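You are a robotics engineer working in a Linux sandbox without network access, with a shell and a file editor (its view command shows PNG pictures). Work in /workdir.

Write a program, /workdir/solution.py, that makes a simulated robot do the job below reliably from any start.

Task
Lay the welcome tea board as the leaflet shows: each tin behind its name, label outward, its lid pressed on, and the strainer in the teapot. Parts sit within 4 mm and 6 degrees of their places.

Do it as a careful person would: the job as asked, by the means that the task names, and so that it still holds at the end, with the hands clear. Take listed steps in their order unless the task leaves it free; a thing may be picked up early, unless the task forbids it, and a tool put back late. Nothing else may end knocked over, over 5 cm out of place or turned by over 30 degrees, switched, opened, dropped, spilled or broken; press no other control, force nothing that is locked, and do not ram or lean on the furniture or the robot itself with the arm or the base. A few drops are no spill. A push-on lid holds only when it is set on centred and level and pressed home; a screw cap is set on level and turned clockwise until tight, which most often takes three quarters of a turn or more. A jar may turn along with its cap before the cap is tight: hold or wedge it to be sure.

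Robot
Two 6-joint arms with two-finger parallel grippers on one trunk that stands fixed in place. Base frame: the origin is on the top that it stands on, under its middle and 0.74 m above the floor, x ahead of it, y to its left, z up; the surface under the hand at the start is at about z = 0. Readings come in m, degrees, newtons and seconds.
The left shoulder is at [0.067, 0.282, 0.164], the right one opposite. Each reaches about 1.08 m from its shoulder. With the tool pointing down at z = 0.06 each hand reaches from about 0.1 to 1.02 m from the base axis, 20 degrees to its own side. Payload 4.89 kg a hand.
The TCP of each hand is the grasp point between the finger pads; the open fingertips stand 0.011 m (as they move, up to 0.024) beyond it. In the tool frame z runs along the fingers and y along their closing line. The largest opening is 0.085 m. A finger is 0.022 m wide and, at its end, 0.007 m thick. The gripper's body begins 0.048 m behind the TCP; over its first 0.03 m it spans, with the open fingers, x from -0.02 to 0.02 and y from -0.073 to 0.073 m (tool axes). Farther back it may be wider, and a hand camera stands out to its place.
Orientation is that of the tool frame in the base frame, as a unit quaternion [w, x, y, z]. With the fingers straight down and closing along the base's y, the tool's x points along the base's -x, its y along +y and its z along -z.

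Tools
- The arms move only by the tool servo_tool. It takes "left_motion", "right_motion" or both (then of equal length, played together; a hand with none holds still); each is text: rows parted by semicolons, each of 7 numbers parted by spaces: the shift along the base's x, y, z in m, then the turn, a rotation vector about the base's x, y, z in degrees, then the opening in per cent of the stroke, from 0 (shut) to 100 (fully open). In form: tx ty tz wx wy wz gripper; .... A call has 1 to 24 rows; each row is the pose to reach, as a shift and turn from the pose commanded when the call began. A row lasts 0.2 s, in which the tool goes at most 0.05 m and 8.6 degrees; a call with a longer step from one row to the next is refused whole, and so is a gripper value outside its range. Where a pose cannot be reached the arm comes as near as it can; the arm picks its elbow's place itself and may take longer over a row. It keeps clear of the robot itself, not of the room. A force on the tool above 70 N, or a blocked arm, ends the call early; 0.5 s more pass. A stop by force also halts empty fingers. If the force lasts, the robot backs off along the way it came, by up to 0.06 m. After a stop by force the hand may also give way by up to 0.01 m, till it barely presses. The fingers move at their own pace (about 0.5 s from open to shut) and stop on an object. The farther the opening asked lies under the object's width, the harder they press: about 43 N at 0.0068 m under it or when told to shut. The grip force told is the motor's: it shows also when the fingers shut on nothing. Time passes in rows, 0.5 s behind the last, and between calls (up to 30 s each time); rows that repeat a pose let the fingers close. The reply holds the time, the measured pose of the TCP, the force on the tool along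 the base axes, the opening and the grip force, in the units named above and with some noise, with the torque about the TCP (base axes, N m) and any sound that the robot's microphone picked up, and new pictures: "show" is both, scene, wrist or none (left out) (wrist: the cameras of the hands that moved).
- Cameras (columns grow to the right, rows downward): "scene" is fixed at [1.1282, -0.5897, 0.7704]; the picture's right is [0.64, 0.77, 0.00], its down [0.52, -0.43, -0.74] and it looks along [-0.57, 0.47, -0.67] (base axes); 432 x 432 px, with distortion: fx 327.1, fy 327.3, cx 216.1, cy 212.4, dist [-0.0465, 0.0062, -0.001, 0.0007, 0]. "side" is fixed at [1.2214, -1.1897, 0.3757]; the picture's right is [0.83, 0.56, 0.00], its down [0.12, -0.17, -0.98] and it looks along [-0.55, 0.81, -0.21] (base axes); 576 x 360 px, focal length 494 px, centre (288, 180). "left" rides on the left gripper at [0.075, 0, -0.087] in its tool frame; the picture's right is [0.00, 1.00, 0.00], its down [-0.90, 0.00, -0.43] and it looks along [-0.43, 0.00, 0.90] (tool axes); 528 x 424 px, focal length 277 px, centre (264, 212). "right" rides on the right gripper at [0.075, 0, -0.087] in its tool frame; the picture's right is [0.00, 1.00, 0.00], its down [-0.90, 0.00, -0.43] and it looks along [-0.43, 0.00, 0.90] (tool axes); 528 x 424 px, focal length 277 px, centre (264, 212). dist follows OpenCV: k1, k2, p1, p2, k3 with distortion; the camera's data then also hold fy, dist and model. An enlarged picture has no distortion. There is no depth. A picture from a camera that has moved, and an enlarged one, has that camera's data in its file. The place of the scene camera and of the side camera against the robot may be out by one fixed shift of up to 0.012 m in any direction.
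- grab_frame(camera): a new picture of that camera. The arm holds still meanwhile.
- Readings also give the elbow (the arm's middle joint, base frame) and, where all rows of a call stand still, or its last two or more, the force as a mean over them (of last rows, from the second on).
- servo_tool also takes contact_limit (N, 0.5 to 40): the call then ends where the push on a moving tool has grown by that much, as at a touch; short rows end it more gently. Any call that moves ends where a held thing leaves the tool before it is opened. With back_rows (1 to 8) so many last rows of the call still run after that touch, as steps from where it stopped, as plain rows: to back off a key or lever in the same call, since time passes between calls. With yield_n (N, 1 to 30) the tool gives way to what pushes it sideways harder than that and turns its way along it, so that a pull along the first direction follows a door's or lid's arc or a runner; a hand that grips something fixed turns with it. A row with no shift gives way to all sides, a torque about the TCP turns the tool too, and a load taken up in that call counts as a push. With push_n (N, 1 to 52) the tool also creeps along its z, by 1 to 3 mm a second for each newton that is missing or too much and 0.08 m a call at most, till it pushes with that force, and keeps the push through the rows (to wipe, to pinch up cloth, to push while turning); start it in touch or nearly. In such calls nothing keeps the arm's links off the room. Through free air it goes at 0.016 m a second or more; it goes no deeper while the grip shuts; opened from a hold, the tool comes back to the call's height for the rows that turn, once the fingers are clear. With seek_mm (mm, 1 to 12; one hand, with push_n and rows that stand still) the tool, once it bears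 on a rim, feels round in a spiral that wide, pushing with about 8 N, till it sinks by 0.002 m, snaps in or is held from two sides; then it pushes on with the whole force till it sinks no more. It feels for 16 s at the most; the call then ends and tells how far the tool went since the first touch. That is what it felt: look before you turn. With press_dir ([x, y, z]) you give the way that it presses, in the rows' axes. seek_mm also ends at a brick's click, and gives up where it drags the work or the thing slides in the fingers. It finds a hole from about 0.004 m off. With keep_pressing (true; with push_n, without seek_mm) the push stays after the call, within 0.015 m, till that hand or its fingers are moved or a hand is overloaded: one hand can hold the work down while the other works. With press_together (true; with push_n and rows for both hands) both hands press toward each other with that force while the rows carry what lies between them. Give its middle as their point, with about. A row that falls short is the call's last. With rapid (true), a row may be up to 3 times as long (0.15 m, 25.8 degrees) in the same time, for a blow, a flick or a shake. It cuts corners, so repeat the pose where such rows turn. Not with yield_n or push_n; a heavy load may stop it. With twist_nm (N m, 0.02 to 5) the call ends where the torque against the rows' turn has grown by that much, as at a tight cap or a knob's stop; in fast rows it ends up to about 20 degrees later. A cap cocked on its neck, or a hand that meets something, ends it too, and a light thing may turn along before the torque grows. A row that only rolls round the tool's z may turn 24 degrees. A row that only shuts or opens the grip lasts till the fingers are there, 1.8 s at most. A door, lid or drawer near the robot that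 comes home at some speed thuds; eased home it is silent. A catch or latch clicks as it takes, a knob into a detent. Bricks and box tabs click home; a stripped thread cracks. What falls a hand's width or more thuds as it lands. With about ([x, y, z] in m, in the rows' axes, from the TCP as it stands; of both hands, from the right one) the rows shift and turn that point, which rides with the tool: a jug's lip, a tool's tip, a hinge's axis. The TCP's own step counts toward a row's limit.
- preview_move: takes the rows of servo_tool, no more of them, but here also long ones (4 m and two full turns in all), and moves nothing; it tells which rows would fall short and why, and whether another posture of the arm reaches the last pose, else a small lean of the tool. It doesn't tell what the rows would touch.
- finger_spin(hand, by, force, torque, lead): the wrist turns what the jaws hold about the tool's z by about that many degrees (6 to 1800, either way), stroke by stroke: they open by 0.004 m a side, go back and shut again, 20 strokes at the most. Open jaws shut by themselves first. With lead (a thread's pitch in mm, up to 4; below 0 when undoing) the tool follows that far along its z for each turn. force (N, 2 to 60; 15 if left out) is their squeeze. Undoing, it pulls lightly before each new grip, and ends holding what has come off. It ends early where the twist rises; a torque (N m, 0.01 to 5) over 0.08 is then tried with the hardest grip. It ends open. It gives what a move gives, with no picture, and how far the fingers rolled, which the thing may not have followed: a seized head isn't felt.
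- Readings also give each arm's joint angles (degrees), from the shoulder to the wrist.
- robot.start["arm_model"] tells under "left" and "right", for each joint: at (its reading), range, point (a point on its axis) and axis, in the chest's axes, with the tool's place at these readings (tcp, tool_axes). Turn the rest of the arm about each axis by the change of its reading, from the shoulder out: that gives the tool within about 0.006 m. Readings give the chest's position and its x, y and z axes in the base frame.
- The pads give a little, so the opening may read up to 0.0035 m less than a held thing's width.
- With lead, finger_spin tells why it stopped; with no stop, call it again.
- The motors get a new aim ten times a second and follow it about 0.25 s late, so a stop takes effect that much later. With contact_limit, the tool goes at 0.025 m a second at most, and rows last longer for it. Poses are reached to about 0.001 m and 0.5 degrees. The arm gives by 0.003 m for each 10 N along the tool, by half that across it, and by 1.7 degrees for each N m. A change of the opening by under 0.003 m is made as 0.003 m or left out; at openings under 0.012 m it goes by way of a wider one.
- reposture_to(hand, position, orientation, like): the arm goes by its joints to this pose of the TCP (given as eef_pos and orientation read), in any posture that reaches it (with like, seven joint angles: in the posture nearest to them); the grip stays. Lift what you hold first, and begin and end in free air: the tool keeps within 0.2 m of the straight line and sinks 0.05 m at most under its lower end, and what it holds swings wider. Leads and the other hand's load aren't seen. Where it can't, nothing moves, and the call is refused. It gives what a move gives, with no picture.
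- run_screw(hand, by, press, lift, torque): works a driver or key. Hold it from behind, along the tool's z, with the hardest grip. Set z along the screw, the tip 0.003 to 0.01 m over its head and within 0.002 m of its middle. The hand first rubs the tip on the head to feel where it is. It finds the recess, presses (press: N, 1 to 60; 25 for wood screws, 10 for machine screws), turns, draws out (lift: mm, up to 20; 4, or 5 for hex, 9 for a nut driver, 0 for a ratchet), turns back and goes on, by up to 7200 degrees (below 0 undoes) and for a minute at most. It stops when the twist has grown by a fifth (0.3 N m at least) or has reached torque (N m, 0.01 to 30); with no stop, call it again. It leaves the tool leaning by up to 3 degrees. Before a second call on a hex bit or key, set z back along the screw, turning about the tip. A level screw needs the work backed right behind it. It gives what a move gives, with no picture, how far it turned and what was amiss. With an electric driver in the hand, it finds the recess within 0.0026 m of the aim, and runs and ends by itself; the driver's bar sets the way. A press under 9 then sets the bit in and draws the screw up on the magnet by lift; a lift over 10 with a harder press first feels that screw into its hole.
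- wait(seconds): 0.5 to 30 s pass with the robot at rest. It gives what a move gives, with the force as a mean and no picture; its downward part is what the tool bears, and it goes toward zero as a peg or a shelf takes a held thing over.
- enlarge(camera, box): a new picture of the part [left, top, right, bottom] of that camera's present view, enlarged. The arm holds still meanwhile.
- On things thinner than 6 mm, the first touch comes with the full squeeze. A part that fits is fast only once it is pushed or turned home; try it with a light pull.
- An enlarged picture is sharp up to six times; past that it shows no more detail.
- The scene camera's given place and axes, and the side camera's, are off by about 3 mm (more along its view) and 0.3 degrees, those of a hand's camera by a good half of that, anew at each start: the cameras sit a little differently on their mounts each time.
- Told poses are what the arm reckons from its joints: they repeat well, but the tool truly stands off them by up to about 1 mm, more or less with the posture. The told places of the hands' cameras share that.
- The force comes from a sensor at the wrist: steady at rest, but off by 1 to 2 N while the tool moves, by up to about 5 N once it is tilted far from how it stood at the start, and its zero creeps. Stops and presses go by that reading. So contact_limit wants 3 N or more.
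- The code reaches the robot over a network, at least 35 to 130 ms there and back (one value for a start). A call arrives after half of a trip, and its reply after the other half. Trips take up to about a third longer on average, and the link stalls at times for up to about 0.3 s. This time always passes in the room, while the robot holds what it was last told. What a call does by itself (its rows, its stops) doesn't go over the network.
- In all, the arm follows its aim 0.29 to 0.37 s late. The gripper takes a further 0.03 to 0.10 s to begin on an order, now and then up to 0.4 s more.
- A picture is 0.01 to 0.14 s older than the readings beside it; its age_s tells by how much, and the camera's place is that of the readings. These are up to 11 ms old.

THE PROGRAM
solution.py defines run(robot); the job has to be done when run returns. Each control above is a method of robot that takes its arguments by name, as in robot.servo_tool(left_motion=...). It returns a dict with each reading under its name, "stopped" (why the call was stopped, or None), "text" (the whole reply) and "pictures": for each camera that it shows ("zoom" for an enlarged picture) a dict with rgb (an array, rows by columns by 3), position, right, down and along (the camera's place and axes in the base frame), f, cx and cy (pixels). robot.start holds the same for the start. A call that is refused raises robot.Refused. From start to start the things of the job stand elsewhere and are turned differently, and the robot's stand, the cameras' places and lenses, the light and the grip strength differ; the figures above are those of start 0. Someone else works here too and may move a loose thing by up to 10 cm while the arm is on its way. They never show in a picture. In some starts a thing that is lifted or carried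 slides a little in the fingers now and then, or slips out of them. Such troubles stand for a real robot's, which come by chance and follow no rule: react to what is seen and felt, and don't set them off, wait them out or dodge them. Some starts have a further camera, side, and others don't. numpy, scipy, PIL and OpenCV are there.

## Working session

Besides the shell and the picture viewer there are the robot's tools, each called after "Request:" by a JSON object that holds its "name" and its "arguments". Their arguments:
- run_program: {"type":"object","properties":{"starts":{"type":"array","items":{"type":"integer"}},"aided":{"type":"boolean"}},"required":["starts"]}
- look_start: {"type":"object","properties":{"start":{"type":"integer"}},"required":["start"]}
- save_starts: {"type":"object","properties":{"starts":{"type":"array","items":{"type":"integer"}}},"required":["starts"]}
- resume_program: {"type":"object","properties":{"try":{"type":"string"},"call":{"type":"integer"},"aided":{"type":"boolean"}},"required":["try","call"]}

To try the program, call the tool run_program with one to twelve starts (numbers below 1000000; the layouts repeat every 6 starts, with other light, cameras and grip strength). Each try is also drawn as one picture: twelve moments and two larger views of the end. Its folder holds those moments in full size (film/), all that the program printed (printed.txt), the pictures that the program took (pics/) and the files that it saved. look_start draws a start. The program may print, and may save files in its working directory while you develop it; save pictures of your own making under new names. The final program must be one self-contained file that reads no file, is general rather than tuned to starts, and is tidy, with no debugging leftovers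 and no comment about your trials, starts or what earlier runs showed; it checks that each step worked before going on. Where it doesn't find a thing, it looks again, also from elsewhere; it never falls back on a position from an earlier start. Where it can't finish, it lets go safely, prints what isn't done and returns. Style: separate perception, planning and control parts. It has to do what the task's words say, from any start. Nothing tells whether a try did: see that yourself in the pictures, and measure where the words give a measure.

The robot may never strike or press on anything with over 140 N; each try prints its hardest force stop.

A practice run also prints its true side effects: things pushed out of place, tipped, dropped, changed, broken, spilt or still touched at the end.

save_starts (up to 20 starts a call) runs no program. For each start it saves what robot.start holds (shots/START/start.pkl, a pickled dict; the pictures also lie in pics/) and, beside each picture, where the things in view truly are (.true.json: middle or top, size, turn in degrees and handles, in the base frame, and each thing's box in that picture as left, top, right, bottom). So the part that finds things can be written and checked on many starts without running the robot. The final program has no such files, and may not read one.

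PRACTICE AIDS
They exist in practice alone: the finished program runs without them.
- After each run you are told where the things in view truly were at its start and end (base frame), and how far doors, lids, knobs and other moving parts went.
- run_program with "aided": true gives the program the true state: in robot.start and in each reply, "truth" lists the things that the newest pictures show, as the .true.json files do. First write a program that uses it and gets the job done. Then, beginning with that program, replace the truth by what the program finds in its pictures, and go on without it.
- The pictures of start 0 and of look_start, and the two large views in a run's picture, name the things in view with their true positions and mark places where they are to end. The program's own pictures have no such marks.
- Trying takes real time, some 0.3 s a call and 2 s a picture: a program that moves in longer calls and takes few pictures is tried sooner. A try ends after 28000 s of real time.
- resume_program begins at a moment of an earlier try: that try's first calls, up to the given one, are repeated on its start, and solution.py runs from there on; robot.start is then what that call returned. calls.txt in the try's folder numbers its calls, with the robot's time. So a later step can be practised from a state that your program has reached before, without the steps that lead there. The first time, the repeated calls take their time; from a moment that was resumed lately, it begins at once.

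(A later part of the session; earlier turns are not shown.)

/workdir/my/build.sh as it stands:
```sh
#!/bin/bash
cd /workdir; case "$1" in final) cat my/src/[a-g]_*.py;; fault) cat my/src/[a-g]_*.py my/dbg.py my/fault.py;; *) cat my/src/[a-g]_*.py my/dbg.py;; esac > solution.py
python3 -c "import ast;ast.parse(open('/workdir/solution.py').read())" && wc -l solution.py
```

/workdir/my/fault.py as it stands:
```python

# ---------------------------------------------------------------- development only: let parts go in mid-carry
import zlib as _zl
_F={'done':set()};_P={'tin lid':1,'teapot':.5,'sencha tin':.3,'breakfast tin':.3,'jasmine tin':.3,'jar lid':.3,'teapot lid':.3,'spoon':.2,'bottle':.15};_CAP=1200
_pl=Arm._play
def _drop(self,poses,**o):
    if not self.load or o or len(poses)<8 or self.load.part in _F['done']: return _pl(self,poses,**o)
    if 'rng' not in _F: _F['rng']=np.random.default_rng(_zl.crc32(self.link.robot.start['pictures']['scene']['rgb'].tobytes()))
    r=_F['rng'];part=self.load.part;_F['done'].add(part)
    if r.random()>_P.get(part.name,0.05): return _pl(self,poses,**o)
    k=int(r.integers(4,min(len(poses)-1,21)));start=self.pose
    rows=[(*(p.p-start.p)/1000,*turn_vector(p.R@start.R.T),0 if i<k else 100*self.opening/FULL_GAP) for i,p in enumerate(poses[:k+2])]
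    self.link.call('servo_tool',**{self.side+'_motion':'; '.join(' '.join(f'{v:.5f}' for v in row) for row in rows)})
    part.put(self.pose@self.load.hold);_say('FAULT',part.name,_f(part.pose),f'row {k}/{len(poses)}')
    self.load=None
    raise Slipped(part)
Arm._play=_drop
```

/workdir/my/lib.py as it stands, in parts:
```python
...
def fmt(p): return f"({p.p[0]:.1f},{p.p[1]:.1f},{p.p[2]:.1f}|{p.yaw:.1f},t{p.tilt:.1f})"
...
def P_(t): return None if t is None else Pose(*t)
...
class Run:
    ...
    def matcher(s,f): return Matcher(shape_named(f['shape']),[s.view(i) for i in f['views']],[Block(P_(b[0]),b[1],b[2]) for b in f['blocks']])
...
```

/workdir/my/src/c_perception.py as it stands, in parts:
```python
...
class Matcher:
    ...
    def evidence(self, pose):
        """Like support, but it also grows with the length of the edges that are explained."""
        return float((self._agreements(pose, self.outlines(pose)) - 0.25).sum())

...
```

```bash
cd /workdir/my; grep -n "^13 " ../runs/031_start68/dbg.txt | cut -c1-150; cat > u5.py <<'E'
from lib import *
r=Run('031_start68')
g=[f for f in r.D['fits'] if f['shape']=='BOARD' and tuple(f['views'])==(13,)]
m=r.matcher(g[0])
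for f in g: print(fmt(P_(f['pose'])),round(f['support'],3),round(m.evidence(P_(f['pose']))))
E
python3 u5.py; cat src/d_planning.py
```

```text
9:13   fit BOARD (470.6,-68.7,-0.0|4.2,t0.0) d 0.6 1.3 -0.0 0.0 -0.0 0.4 s0.67 p1.00
(470.6,-68.7,-0.0|4.2,t0.0) 0.665 323
(476.2,-138.1,-0.0|4.4,t0.0) 0.302 40
(465.7,1.0,-0.0|4.2,t0.0) 0.262 9
(481.3,-208.2,-0.0|4.3,t0.0) 0.162 -64
(465.8,-70.7,-0.0|4.2,t0.0) 0.684 54


# ======================================================================================
# Planning: poses and paths that keep the hand and the arm's links clear
# ======================================================================================

class Trouble(Exception):
    """A step did not work."""


def arm_spheres(side, tool):
    """Spheres (x, y, z, radius) along the arm's links with the elbow up; None beyond its reach."""
    mirror = np.array([1.0, -SIDES[side], 1.0])
    along, camera_side = tool.R[:, 2] * mirror, tool.R[:, 0] * mirror
    base, wrist = np.array([60.0, -420.0, 164.0]), tool.p * mirror - 242 * along
    dx, dy, _ = wrist - base
    if math.hypot(dx, dy) < 180:
        return None
    swing = math.atan2(dy, dx) - math.asin(134 / math.hypot(dx, dy))
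    ahead, inward, up = turn(z=math.degrees(swing)).T
    knuckle = wrist - 100 * unit(np.cross(along, inward))
    out, rise = (knuckle - base) @ ahead, (knuckle - base) @ up
    span = math.hypot(out, rise)
    wrist_at_limit = abs(along @ inward) > 0.85 or camera_side @ unit(wrist - knuckle) > 0.97
    if wrist_at_limit or not 170 < span < 800:
        return None
    lean = math.atan2(out, rise) - math.acos((425 ** 2 + span ** 2 - 392 ** 2) / (850 * span))
    elbow = base + 425 * (ahead * math.sin(lean) + up * math.cos(lean))
    links = [(base + 38 * inward, base + 158 * inward, 60),
             (base + 138 * inward, elbow + 138 * inward, 52),
             (elbow + 27 * inward, elbow + 147 * inward, 55),
             (elbow + 7 * inward, knuckle - 127 * inward, 40),
             (knuckle - 147 * inward, knuckle, 40), (knuckle, wrist, 42),
             (wrist, wrist + 100 * along, 42)]
    spheres = []
    for a, b, radius in links:
        centres = np.linspace(a, b, math.ceil(math.dist(a, b) / 25) + 1) * mirror
        spheres.append(np.c_[centres, np.full(len(centres), radius)])
    return np.vstack(spheres)


def arm_room(side, tool, blocks, other_arm=np.zeros((0, 4))):
    """The room around the links; the robot itself keeps its arms some way apart."""
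    spheres = arm_spheres(side, tool)
    if spheres is None:
        return -100.0
    centres = spheres[:, :3]
    apart = np.linalg.norm(centres[:, None] - other_arm[:, :3], axis=2) - other_arm[:, 3] - 60
    nearest = np.minimum(distance_to(blocks, centres), apart.min(1, initial=np.inf))
    return float((nearest - spheres[:, 3]).min())


BODY_POINTS = np.vstack([block.skin(22) for block in HAND_BODY])


@functools.lru_cache(maxsize=None)
def hand_points(gap):
    return np.vstack([block.skin(10) for block in finger_blocks(gap)] + [BODY_POINTS])


def hand_room(tool, points, blocks, above=-np.inf):
    """The room around points of the hand; those under a height count as if they were at it."""
    near = [block for block in blocks if block.distance(tool.p) < 320]
    return float(min(distance_to(near, np.maximum(tool(points), (-np.inf, -np.inf, above))).min(),
                     100))


def shortfall(room, wanted):
    """A cost that grows as the room falls below what is wanted, and steeply on contact."""
    return 20 * max(0.0, 1 - room / wanted) ** 2 + 20 * max(0.0, 1 - room)


def lean_of(tool):
    """The angle between the fingers and straight down."""
    return 180 - tool.tilt


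def looks_down(tool):
    """Whether the hand's camera sees what is under the fingers."""
    return lean_of(tool) < 30


def change_of_lean(a, b):
    return turn_vector(turn(z=-b.yaw) @ b.R @ a.R.T @ turn(z=a.yaw))


def between(a, b, share):
    """A pose on the way from a to b. The wrist cannot spin freely, so yaw never wraps."""
    lean = turn(*(share * change_of_lean(a, b))) @ turn(z=-a.yaw) @ a.R
    return Pose(a.p + share * (b.p - a.p), turn(z=a.yaw + share * (b.yaw - a.yaw)) @ lean)


def poses_along(waypoints, step, angle):
    """Poses from the first waypoint (left out) to the last, at most a step and an angle apart."""
    poses = []
    for a, b in zip(waypoints, waypoints[1:]):
        rotation = math.hypot(b.yaw - a.yaw, *change_of_lean(a, b))
        count = math.ceil(max(math.dist(a.p, b.p) / step, rotation / angle, 0.01))
        poses += [between(a, b, (i + 1) / count) for i in range(count)]
    return poses


def passing_height(start, end, points, blocks, margin):
    """The lowest height of the TCP at which the hand and its load pass over everything."""
    path = [start] + poses_along([start, end], 25, 12)
    swept = np.vstack([pose.at_height(0)(points) for pose in path])
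    height = TRAY_RIM + margin - swept[:, 2].min()
    for block in blocks:
        if block.pose.tilt < 1:
            flat = np.c_[swept[:, :2], np.full(len(swept), block.pose.p[2])]
            over = block.distance(flat) < 12
            if over.any():
                top = block.pose.p[2] + block.half[2]
                height = max(height, top + margin - swept[over, 2].min())
    leaning = [block for block in blocks if block.pose.tilt >= 1]
    while distance_to(leaning, swept + (0, 0, height)).min() < 6 and height < 400:
        height += 15
    return height


def sides_for(point, goal_y=0.0):
    """The arms, with the handier one for a point first."""
    return sorted(SIDES, key=lambda side: -SIDES[side] * (point[1] + goal_y / 2 + 60))


def take_nearest(part, parts):
    """Of the like parts that still wait, let this step take the one nearest to its place."""
    waiting = [other for other in parts
               if other.name == part.name and other.seat and not other.in_place]
    nearest = min(waiting, key=lambda other: math.dist(other.pose.p, part.goal.p), default=part)
    (part.seat, part.carrier), (nearest.seat, nearest.carrier) = (
        (nearest.seat, nearest.carrier), (part.seat, part.carrier))


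def grasp_pose(grip, yaw, pitch):
    """The tool's pose, in a part's frame, with the pads centred on the part's axis."""
    tips = grip.tips + 7 * abs(math.sin(math.radians(pitch)))
    contact = min(grip.shape.height - tips, 30) / 2
    behind_tips = min(contact / (abs(math.cos(math.radians(pitch))) + 1e-6), max(contact, 11))
    R = attitude(yaw, pitch)
    return Pose((0, 0, tips + contact) - R[:, 2] * (fingertip(grip.width) - behind_tips), R)


@functools.lru_cache(maxsize=None)
def grasps(grip):
    """The grasps of a grip in which only the pads touch the part."""
    shut = hand_points(grip.width)
    points = np.vstack([shut[shut[:, 2] < fingertip(grip.width) - 50], hand_points(grip.opening)])
    poses = [grasp_pose(grip, yaw, pitch) for pitch in range(-180, 180, 6) for yaw in grip.yaws]
    return [pose for pose in poses if distance_to(grip.shape.bulk, pose(points)).min() > 0]


@dataclass
class Transfer:
    """How one arm moves a part from origin to a seat on a carrier; hold is its pose in the hand."""
    side: str
    part: Part
    grip: Grip
    origin: Pose
    hold: Pose
    seat: Pose
    carrier: Thing = None

    @property
    def target(self):
        return self.carrier.pose @ self.seat if self.carrier else self.seat

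    def tool_for(self, pose):
        return pose @ self.hold.inverse()

    def tool_over(self, pose):
        """Like tool_for, but raised until the open fingers are clear of the part."""
        tool = self.tool_for(pose)
        top = pose(self.part.shape.skin)[:, 2].max()
        return tool.raised(top + 25 - tool(hand_points(self.grip.opening))[:, 2].min())


class TransferPlanner:
    """Chooses how one arm takes a part and sets it down, by the room and the lean of the hand.

    Each plan gives a transfer, or None if there is none. least_room applies toward other parts.
    """
    STEEPEST_TAKE, STEEPEST_GIVE, STEEPEST_IN_SIGHT, WORST_COST = 67, 91, 25, 120

    def __init__(self, scene, part, side, grip, least_room):
        self.scene, self.part, self.side, self.grip = scene, part, side, grip
        self.least_room = least_room
        self.blocks = scene.blocks(part) + WALLS
        self.firm = scene.blocks(*scene.parts) + WALLS + ARM_FEET
        other = next(other for other in SIDES if other != side)
        self.other_arm = arm_spheres(other, resting_pose(other, scene.fixed()))
        self.points, self.costs = hand_points(self.grip.opening), {}

    def to_its_place(self):
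        part = self.part
        if part.fallen:
            return None
        return self._best([part.place.spun(spin) for spin in part.spins], part.support,
                          self.STEEPEST_IN_SIGHT)

    def to_stand_elsewhere(self, shunned=()):
        """Stand the part somewhere roomy; a spoon stands only in its holder."""
        shape, holder = self.part.shape, self.scene.holder
        if shape is SPOON:
            slots = [slot for slot in HOLDER_SLOTS
                     if holder.seat and self.scene.has_room(shape, holder.pose @ slot, holder)]
            return self._best([slot.spun(spin) for slot in slots for spin in (0, 180)], holder)
        spots = self._free_spots(np.eye(3), shunned)
        return self._best([Pose(spot).spun(spin) for spot in spots for spin in range(0, 360, 30)])

    def to_lie_handily(self, tilt, azimuth):
        """Lay a fallen part somewhere roomy, its top toward the robot or aside, for a new grasp."""
        shape, R = self.part.shape, turn(z=azimuth) @ turn(y=-tilt)
        return self._best([shape.resting(R @ turn(z=roll), spot) for spot in self._free_spots(R)
                           for roll in range(0, 360, shape.period or 180)])

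    def _free_spots(self, R, shunned=()):
        """Level places for the part turned by R: roomy, near, and far from the shunned blocks."""
        shape = self.part.shape
        radius = np.hypot(*shape.skin[:, :2].T).max()
        reach = R[:, 2] * (1, 1, 0) * max(0, shape.height / 2 - radius)
        spots = np.array([self.scene.ground((x, y)) for y in range(-560, 461, 20)
                          for x in range(350, 676, 25) if x + abs(reach[0]) < 690])
        ends = np.array([spots + share * reach + (0, 0, 4) for share in (-1, 0, 1)])
        spots = spots[(distance_to(self.blocks, ends).min(0) > radius + 8)
                      & (distance_to(shunned, spots) > radius + 90)]
        merit = (np.minimum(distance_to(self.blocks, spots + (0, 0, 70)), 110)
                 - np.linalg.norm(spots - self.part.middle, axis=1) / 5)
        chosen = []
        for spot in spots[np.argsort(-merit)]:
            if len(chosen) < 6 and all(math.dist(spot, other) > 60 for other in chosen):
                chosen.append(spot)
        return chosen

    def _best(self, seats, carrier=None, steepest=STEEPEST_GIVE):
        best, least = None, self.WORST_COST
        for take in self._takes():
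            if self._lean_cost(take) >= least:
                break
            taking = self._cost(take) + 15 * sum(distance < 8 and angle < 15 for distance, angle
                                                 in map(take.offset_to, self.part.tried_grasps))
            if taking >= least:
                continue
            for seat in seats:
                transfer = Transfer(self.side, self.part, self.grip, self.part.pose,
                                    take.inverse() @ self.part.pose, seat, carrier)
                give = transfer.tool_for(transfer.target)
                total = taking + abs(take.yaw - give.yaw) / 150
                if lean_of(give) > steepest or total + self._lean_cost(give) >= least:
                    continue
                total += self._cost(give)
                if total < least:
                    total += self._way_cost(take, give)
                if total < least:
                    best, least = transfer, total
        return best

    def _takes(self):
        """The tool's poses on the part, the steepest first.

        The fingertips stay on the ground or, for a thick part that lies beside it, over the board.
        """
        part, opening, takes = self.part, self.grip.opening, []
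        tips = square_around(np.zeros(3), 11, opening / 2, [fingertip(opening)])
        for take in (part.pose @ grasp for grasp in grasps(self.grip)):
            if lean_of(take) < self.STEEPEST_TAKE and abs(take.R[2, 1]) < 0.55:
                floors, lowest = [self.scene.level(take.p) - 2.5], take(tips)[:, 2].min()
                if part.fallen and lowest < BOARD_TOP < part.middle[2]:
                    floors.append(BOARD_TOP + 2)
                takes += [take.raised(max(0, floor - lowest)) for floor in floors]
        return sorted(takes, key=self._lean_cost)

    @staticmethod
    def _lean_cost(tool):
        camera_below = tool.R[2, 0] < -0.01
        return (0.2 * lean_of(tool) + (lean_of(tool) / 45) ** 4 + 0.05 * camera_below
                + 40 * tool.R[2, 1] ** 2 + (tool.yaw / 110) ** 4 + 500 * (abs(tool.yaw) > 172))

    def _cost(self, tool):
        key = tuple(np.round(np.r_[tool.p, 100 * tool.R.ravel()]))
        if key not in self.costs:
            above = self.scene.level(tool.p) + 8
            room = hand_room(tool, self.points, self.blocks + ARM_FEET, above)
            blocked = room < 0 and hand_room(tool, self.points, self.firm, above) < 0
            self.costs[key] = (self._lean_cost(tool) + shortfall(room, 2 * self.grip.slack)
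                               + shortfall(hand_room(tool, BODY_POINTS, [TABLE]) - TRAY_FLOOR, 15)
                               + 3 * shortfall(self._links_room(tool), 25)
                               + self.WORST_COST * (blocked or room < self.least_room))
        return self.costs[key]

    def _links_room(self, tool):
        """Only behind a leaning hand do the links come as low as the parts."""
        blocks = self.scene.fixed() if looks_down(tool) else self.blocks
        return arm_room(self.side, tool, blocks + [TABLE], self.other_arm)

    def _way_cost(self, take, give):
        """The cost of the tightest place on the way from a level hand to take, give and back."""
        take, give = (tool.at_height(max(tool.p[2] + 50, 190)) for tool in (take, give))
        level = Pose((480, SIDES[self.side] * 150, 250), attitude(0))
        way = poses_along([level, take, give, level], 60, 15)
        return shortfall(min(min(self._links_room(tool), hand_room(tool, BODY_POINTS, WALLS))
                             for tool in way), 15)


def squared(pose, yaw):
    """A round thing's pose spun to a yaw or, if it leans, so that its y is level."""
    x, y, _ = pose.R[:, 2]
    azimuth = math.degrees(math.atan2(y, x)) if pose.tilt > 1 else yaw
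    return Pose(pose.p, turn(z=azimuth) @ turn(y=pose.tilt * (pose.tilt > 1)))


def first_transfer(scene, part, plan, least_room):
    """The transfer that a plan gives with the first arm and grip that can do it, or None."""
    goal = part.goal if part.support.seat else part.pose
    if not part.shape.period:
        part.seen_at(squared(part.pose, goal.yaw))
    planners = (TransferPlanner(scene, part, side, grip, least_room)
                for side in sides_for(part.middle, goal.p[1]) for grip in part.grips)
    return next(filter(None, map(plan, planners)), None)


def uppermost(scene, part):
    """The first of the things that have to come off a part before it is taken, or the part."""
    riders = [other for other in scene.parts if other.carrier is part and not other.snapped]
    return uppermost(scene, riders[0]) if riders else part


def plan_transfer(scene, part):
    """Move a part to its place; failing that, put it or what hinders it somewhere roomier.

    The fingers may brush a neighbour only where none of this can be done without.
    """
    def gap_to(other):
        return distance_to(other.blocks(), part.pose(part.shape.skin)).min()

    def out_of_the_way(planner):
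        return planner.to_stand_elsewhere(part.blocks())

    top = uppermost(scene, part)
    choices = [(part, TransferPlanner.to_its_place)] if top is part else []
    choices += [(top, TransferPlanner.to_stand_elsewhere)]
    choices += [(top, functools.partial(TransferPlanner.to_lie_handily, tilt=tilt, azimuth=azimuth))
                for azimuth in (0, 90, -90) for tilt in top.shape.stages
                if top.fallen and tilt < top.pose.tilt + 50]
    loose = [other for other in scene.parts if other is not part and other.carrier is None]
    choices += [(other, out_of_the_way)
                for other in sorted(loose, key=gap_to) if gap_to(other) < 45]
    for least_room, (moved, plan) in itertools.product((1, -3), choices):
        if transfer := first_transfer(scene, moved, plan, least_room):
            return transfer
    raise Trouble(f'there is no room to move the {part.name}')


def viewing_pose(side, eye, target, yaws, fixed):
    """The tool's pose that shows target above the fingers, from eye or as near to it as fits."""
    def option(share, yaw):
        place = eye + share * (np.array([420, SIDES[side] * 200, eye[2]]) - eye)
        ahead = turn(z=yaw)[:, 0] @ (place - target)
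        R = attitude(yaw, 9 + math.degrees(math.atan2(ahead, place[2] - target[2])))
        pose = Pose(place - R @ CAMERA_IN_TOOL.p, R)
        room = min(arm_room(side, pose, fixed), hand_room(pose, hand_points(FULL_GAP), fixed))
        return shortfall(room, 30) + 12 * share + abs(yaw) / 90, pose

    options = itertools.starmap(option, itertools.product(np.linspace(0, 1, 11), yaws))
    return min(options, key=lambda pair: pair[0])[1]


def resting_pose(side, fixed):
    """A pose high on the arm's own side, as far out as its links have room."""
    poses = [Pose((x, SIDES[side] * y, 330), attitude(0))
             for x in (450, 500, 550) for y in range(160, 341, 30)]
    return min(poses,
               key=lambda pose: shortfall(arm_room(side, pose, fixed), 40) - abs(pose.p[1]) / 60)


def plan_leaflet_push(side, start, leaflet, distance, blocks):
    """Waypoints for shut fingers to push the leaflet by its edge on this side toward the other."""
    outward = SIDES[side] * leaflet.R[:, 1]
    edge = (leaflet @ CARD)((0, SIDES[side] * CARD_HALF_WIDTH, 0.47 * CARD_HEIGHT))
    points = hand_points(0.0)
    behind_tips = points[points[:, 2] < -15]

    def room(pose, shift):
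        around = blocks + LEAFLET.blocks_at(leaflet.shifted(-shift * outward))
        return min(arm_room(side, pose, around), hand_room(pose, behind_tips, around))

    def plan(lean, inward, yaw):
        R = leaflet.R @ turn(x=SIDES[side] * inward) @ turn(y=lean) @ attitude(yaw)
        thickness = 14 if yaw == 0 else 11
        touching = Pose(edge - R[:, 2] * (fingertip(0) - 16) + thickness * outward, R)
        beside, pushed = touching.shifted(18 * outward), touching.shifted(-distance * outward)
        free = pushed.shifted(15 * outward)
        way_in = [start, beside.shifted(-110 * R[:, 2]), beside]
        way_out = [free, free.shifted(-110 * R[:, 2])]
        rooms = [room(pose, 0) for pose in poses_along(way_in, 60, 20)]
        rooms += [room(between(touching, pushed, share), share * distance) for share in (0, 0.5, 1)]
        rooms += [room(pose, distance) for pose in way_out]
        return min(*rooms, 15) - 0.1 * inward - 0.01 * abs(yaw), way_in[1:], pushed, way_out

    merit, *path = max((plan(*choice) for choice in itertools.product(
        (25, 35, 45, 55), (0, 10, 20, 30), (-90, 0, 90))), key=lambda result: result[0])
    if merit < -5:
        raise Trouble('there is no room to push the leaflet')
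    return path
```

```bash
cd /workdir/my; cat src/e_control.py; sed -n 1,60p src/a_geometry.py
```

```text
# ======================================================================================
# Control: the arms' moves, grips and cameras
# ======================================================================================

class Slipped(Trouble):
    """A part has left the fingers."""

    def __init__(self, part):
        super().__init__(f'the {part.name} slipped out of the fingers')
        self.part = part


class Link:
    """The robot and its latest readings, shared by both arms."""

    def __init__(self, robot):
        self.robot, self.readings, self.sounds = robot, dict(robot.start), []

    def call(self, control, **arguments):
        try:
            reply = getattr(self.robot, control)(**arguments)
        except self.robot.Refused as refusal:
            raise Trouble(f'{control} was refused: {refusal}') from refusal
        self.readings.update(reply)
        self.sounds.append(str(reply.get('heard', '')))
        return reply

    def heard(self, sound):
        """Whether the microphone has picked up a sound since this was last asked."""
        sounds, self.sounds = self.sounds, []
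        return any(sound in text for text in sounds)


class Arm:
    """Moves in straight lines, feels for contact and takes pictures.

    The fingers keep to opening unless they grip. load is the transfer of the part in them.
    """
    ROWS_PER_CALL = 20

    def __init__(self, link, side):
        self.link, self.side = link, side
        self.opening, self.gripping, self.load = FULL_GAP, False, None
        self.mount = Pose()

    def _reading(self, name):
        return np.array(self.link.readings[f'{self.side}_{name}'], float)

    @property
    def pose(self):
        rotation = Rotation.from_quat(np.roll(self._reading('orientation'), -1))
        return Pose(self._reading('eef_pos') * 1000, rotation.as_matrix())

    @property
    def gap(self):
        return float(self._reading('finger_gap')) * 1000

    def outline(self):
        """Points on the hand and on what it holds, in the tool frame."""
        if self.load is None:
            return hand_points(round(self.opening))
        return np.vstack([hand_points(round(self.gap)), self.load.hold(self.load.part.shape.skin)])

    def _play(self, poses, **options):
        """Run through the poses, one row each; gives why the robot stopped early, if it did."""
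        stroke = 0 if self.gripping else 100 * self.opening / FULL_GAP
        for first in range(0, len(poses), self.ROWS_PER_CALL):
            start = self.pose
            rows = [(*(pose.p - start.p) / 1000, *turn_vector(pose.R @ start.R.T), stroke)
                    for pose in poses[first:first + self.ROWS_PER_CALL]]
            text = '; '.join(' '.join(f'{value:.5f}' for value in row) for row in rows)
            reply = self.link.call('servo_tool', **{f'{self.side}_motion': text}, **options)
            if self.load:
                self._follow_load()
            if reply['stopped']:
                return reply['stopped']
        return None

    def _follow_load(self):
        part = self.load.part
        part.put(self.pose @ self.load.hold)
        if self.gap < self.load.grip.width / 2:
            self.load = None
            raise Slipped(part)

    def move(self, *waypoints):
        """Go through free air, pausing at each waypoint so that no corner is cut."""
        poses, target = [], waypoints[-1]
        for a, b in zip((self.pose,) + waypoints, waypoints):
            if max(a.offset_to(b)) > 0.3 or b is target:
                poses += poses_along([a, b], 30, 7) + [b]
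        stopped = self._play(poses)
        if not stopped and self.pose.offset_to(target)[0] > 4:
            stopped = self._play(poses_along([self.pose, target], 30, 7) + [target])
        distance, angle = self.pose.offset_to(target)
        if stopped or distance > 15 or angle > 5:
            raise Trouble(f'the {self.side} arm did not arrive: {stopped or "no way there"}')

    def settle(self, pose):
        """Take out what is left of the error to a pose."""
        for _ in range(2):
            distance, angle = self.pose.offset_to(pose)
            if distance > 0.5 or angle > 0.4:
                self.move(pose)

    def feel(self, target, limit, gentle=0.0):
        """Go to target, the last gentle mm slowly; True if something pushed back on the way."""
        start = self.pose
        distance = start.offset_to(target)[0]
        slow_from = between(start, target, max(0.0, 1 - gentle / (distance + 1e-9)))
        poses = poses_along([start, slow_from], 40, 4) if distance > gentle else []
        poses += poses_along([slow_from, target], max(1.6, gentle / 14), 4) if gentle else []
        return bool(self._play(poses + [target], contact_limit=limit))

    def press(self, force):
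        """Push along the fingers for a moment, and come back."""
        start = self.pose
        self._play([start] * 8, push_n=force)
        self.move(start.raised(12))

    def weigh(self):
        """The downward force on the hand at rest."""
        self.link.call('wait', seconds=0.5)
        return -self._reading('mean force')[2]

    def grip(self):
        self.gripping = True
        self._play([self.pose] * 3)

    def let_go(self):
        self.gripping, self.load = False, None
        self._play([self.pose] * 3)

    def look(self, points=None):
        """A view from the hand's camera, enlarged to just hold the points if some are given."""
        frame = None if points is None else self._frame_around(points)
        if frame:
            picture = self.link.call('enlarge', camera=self.side, box=frame)['pictures']['zoom']
        else:
            picture = self.link.call('grab_frame', camera=self.side)['pictures'][self.side]
        return View(picture, self.pose, self.gap, self.mount)

    def _frame_around(self, points):
        """The part of the picture that holds the points; None if that is nearly all of it."""
        q = (self.pose @ CAMERA_IN_TOOL).local(points)
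        pixels = CAMERA_SIZE / 2 + CAMERA_FOCAL * q[:, :2] / np.maximum(q[:, 2:], 20)
        low, high = (np.clip(corner, 0, CAMERA_SIZE) for corner in (pixels.min(0), pixels.max(0)))
        share = max(*(high - low) / CAMERA_SIZE, 0.25)
        if share > 0.94:
            return None
        half = share * CAMERA_SIZE / 2
        middle = np.clip((low + high) / 2, half, CAMERA_SIZE - half)
        return [int(round(value)) for value in (*(middle - half), *(middle + half))]


class Mover:
    """Takes the arms about the scene, one at a time and over the things on the table."""
    CLEAR_HEIGHT = 190

    def __init__(self, robot, scene):
        self.link, self.scene = Link(robot), scene
        self.arms = {side: Arm(self.link, side) for side in SIDES}
        self.active = None

    def use(self, side, more=()):
        """The arm on one side, with the other one out of its way and clear of some more blocks."""
        if self.active is not self.arms[side] or more:
            self.park(next(arm for arm in self.arms.values() if arm.side != side), more)
        self.active = self.arms[side]
        return self.active

    def park(self, arm, more=()):
        self.travel(arm, resting_pose(arm.side, self.scene.fixed() + list(more)))

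    def travel(self, arm, target):
        """Go up, across and down, feeling the way down among the things."""
        start = arm.pose
        if arm.load:
            blocks, margin = self.scene.blocks(arm.load.part), max(22, arm.load.grip.overlap)
        else:
            blocks, margin = self.scene.blocks(), 18
        height = passing_height(start, target, arm.outline(), blocks, margin)
        if arm.load is None and math.dist(start.p[:2], target.p[:2]) > 20:
            height = max(height, self.CLEAR_HEIGHT)
        arm.move(*(pose.at_height(max(pose.p[2], height)) for pose in (start, target)))
        if target.p[2] < height and arm.feel(target, 6):
            raise Trouble(f'the {arm.side} hand met something on its way down')

    def look_at(self, arm, target, offset, yaws=(0,), points=None):
        self.travel(arm, viewing_pose(arm.side, target + offset, target, yaws, self.scene.fixed()))
        return arm.look(points)
"""Lay the welcome tea board with two arms, guided by the cameras on the hands.

Lengths are in millimetres and angles in degrees, in the robot's base frame unless said
otherwise. The file has these parts: geometry, catalogue, perception, planning, control,
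looking around, and the job itself.
"""
import collections
import functools
import itertools
import math
from dataclasses import dataclass

import cv2
import numpy as np
from scipy.ndimage import maximum_filter
from scipy.spatial.transform import Rotation


# ======================================================================================
# Geometry
# ======================================================================================

def turn(x=0.0, y=0.0, z=0.0):
    """The matrix of a rotation vector."""
    return Rotation.from_rotvec([x, y, z], degrees=True).as_matrix()


def turn_vector(matrix):
    return Rotation.from_matrix(matrix).as_rotvec(degrees=True)


def unit(vectors):
    return vectors / (np.linalg.norm(vectors, axis=-1, keepdims=True) + 1e-12)


class Pose:
    """A position p and an orientation R. Calling it maps points out of its frame."""

    def __init__(self, p=(0, 0, 0), R=None):
        self.p = np.array(p, float)
        self.R = np.eye(3) if R is None else R

    @classmethod
    def upright(cls, x, y, z, yaw=0.0):
        return cls((x, y, z), turn(z=yaw))

    def __call__(self, points):
        return np.asarray(points, float) @ self.R.T + self.p

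    def __matmul__(self, other):
        return Pose(self(other.p), self.R @ other.R)

    def inverse(self):
        return Pose(-self.p @ self.R, self.R.T)

    def local(self, points):
        return (np.asarray(points, float) - self.p) @ self.R

    def shifted(self, offset):
        return Pose(self.p + offset, self.R)
```

```bash
cd /workdir/my; cp -r src src_v9; ./build.sh final; awk 'length>100' ../solution.py | wc -l; grep -n -i -E "open\(|pickle|truth|dbg|debug|start [0-9]" ../solution.py | head
```

```text
2247 solution.py
0
```

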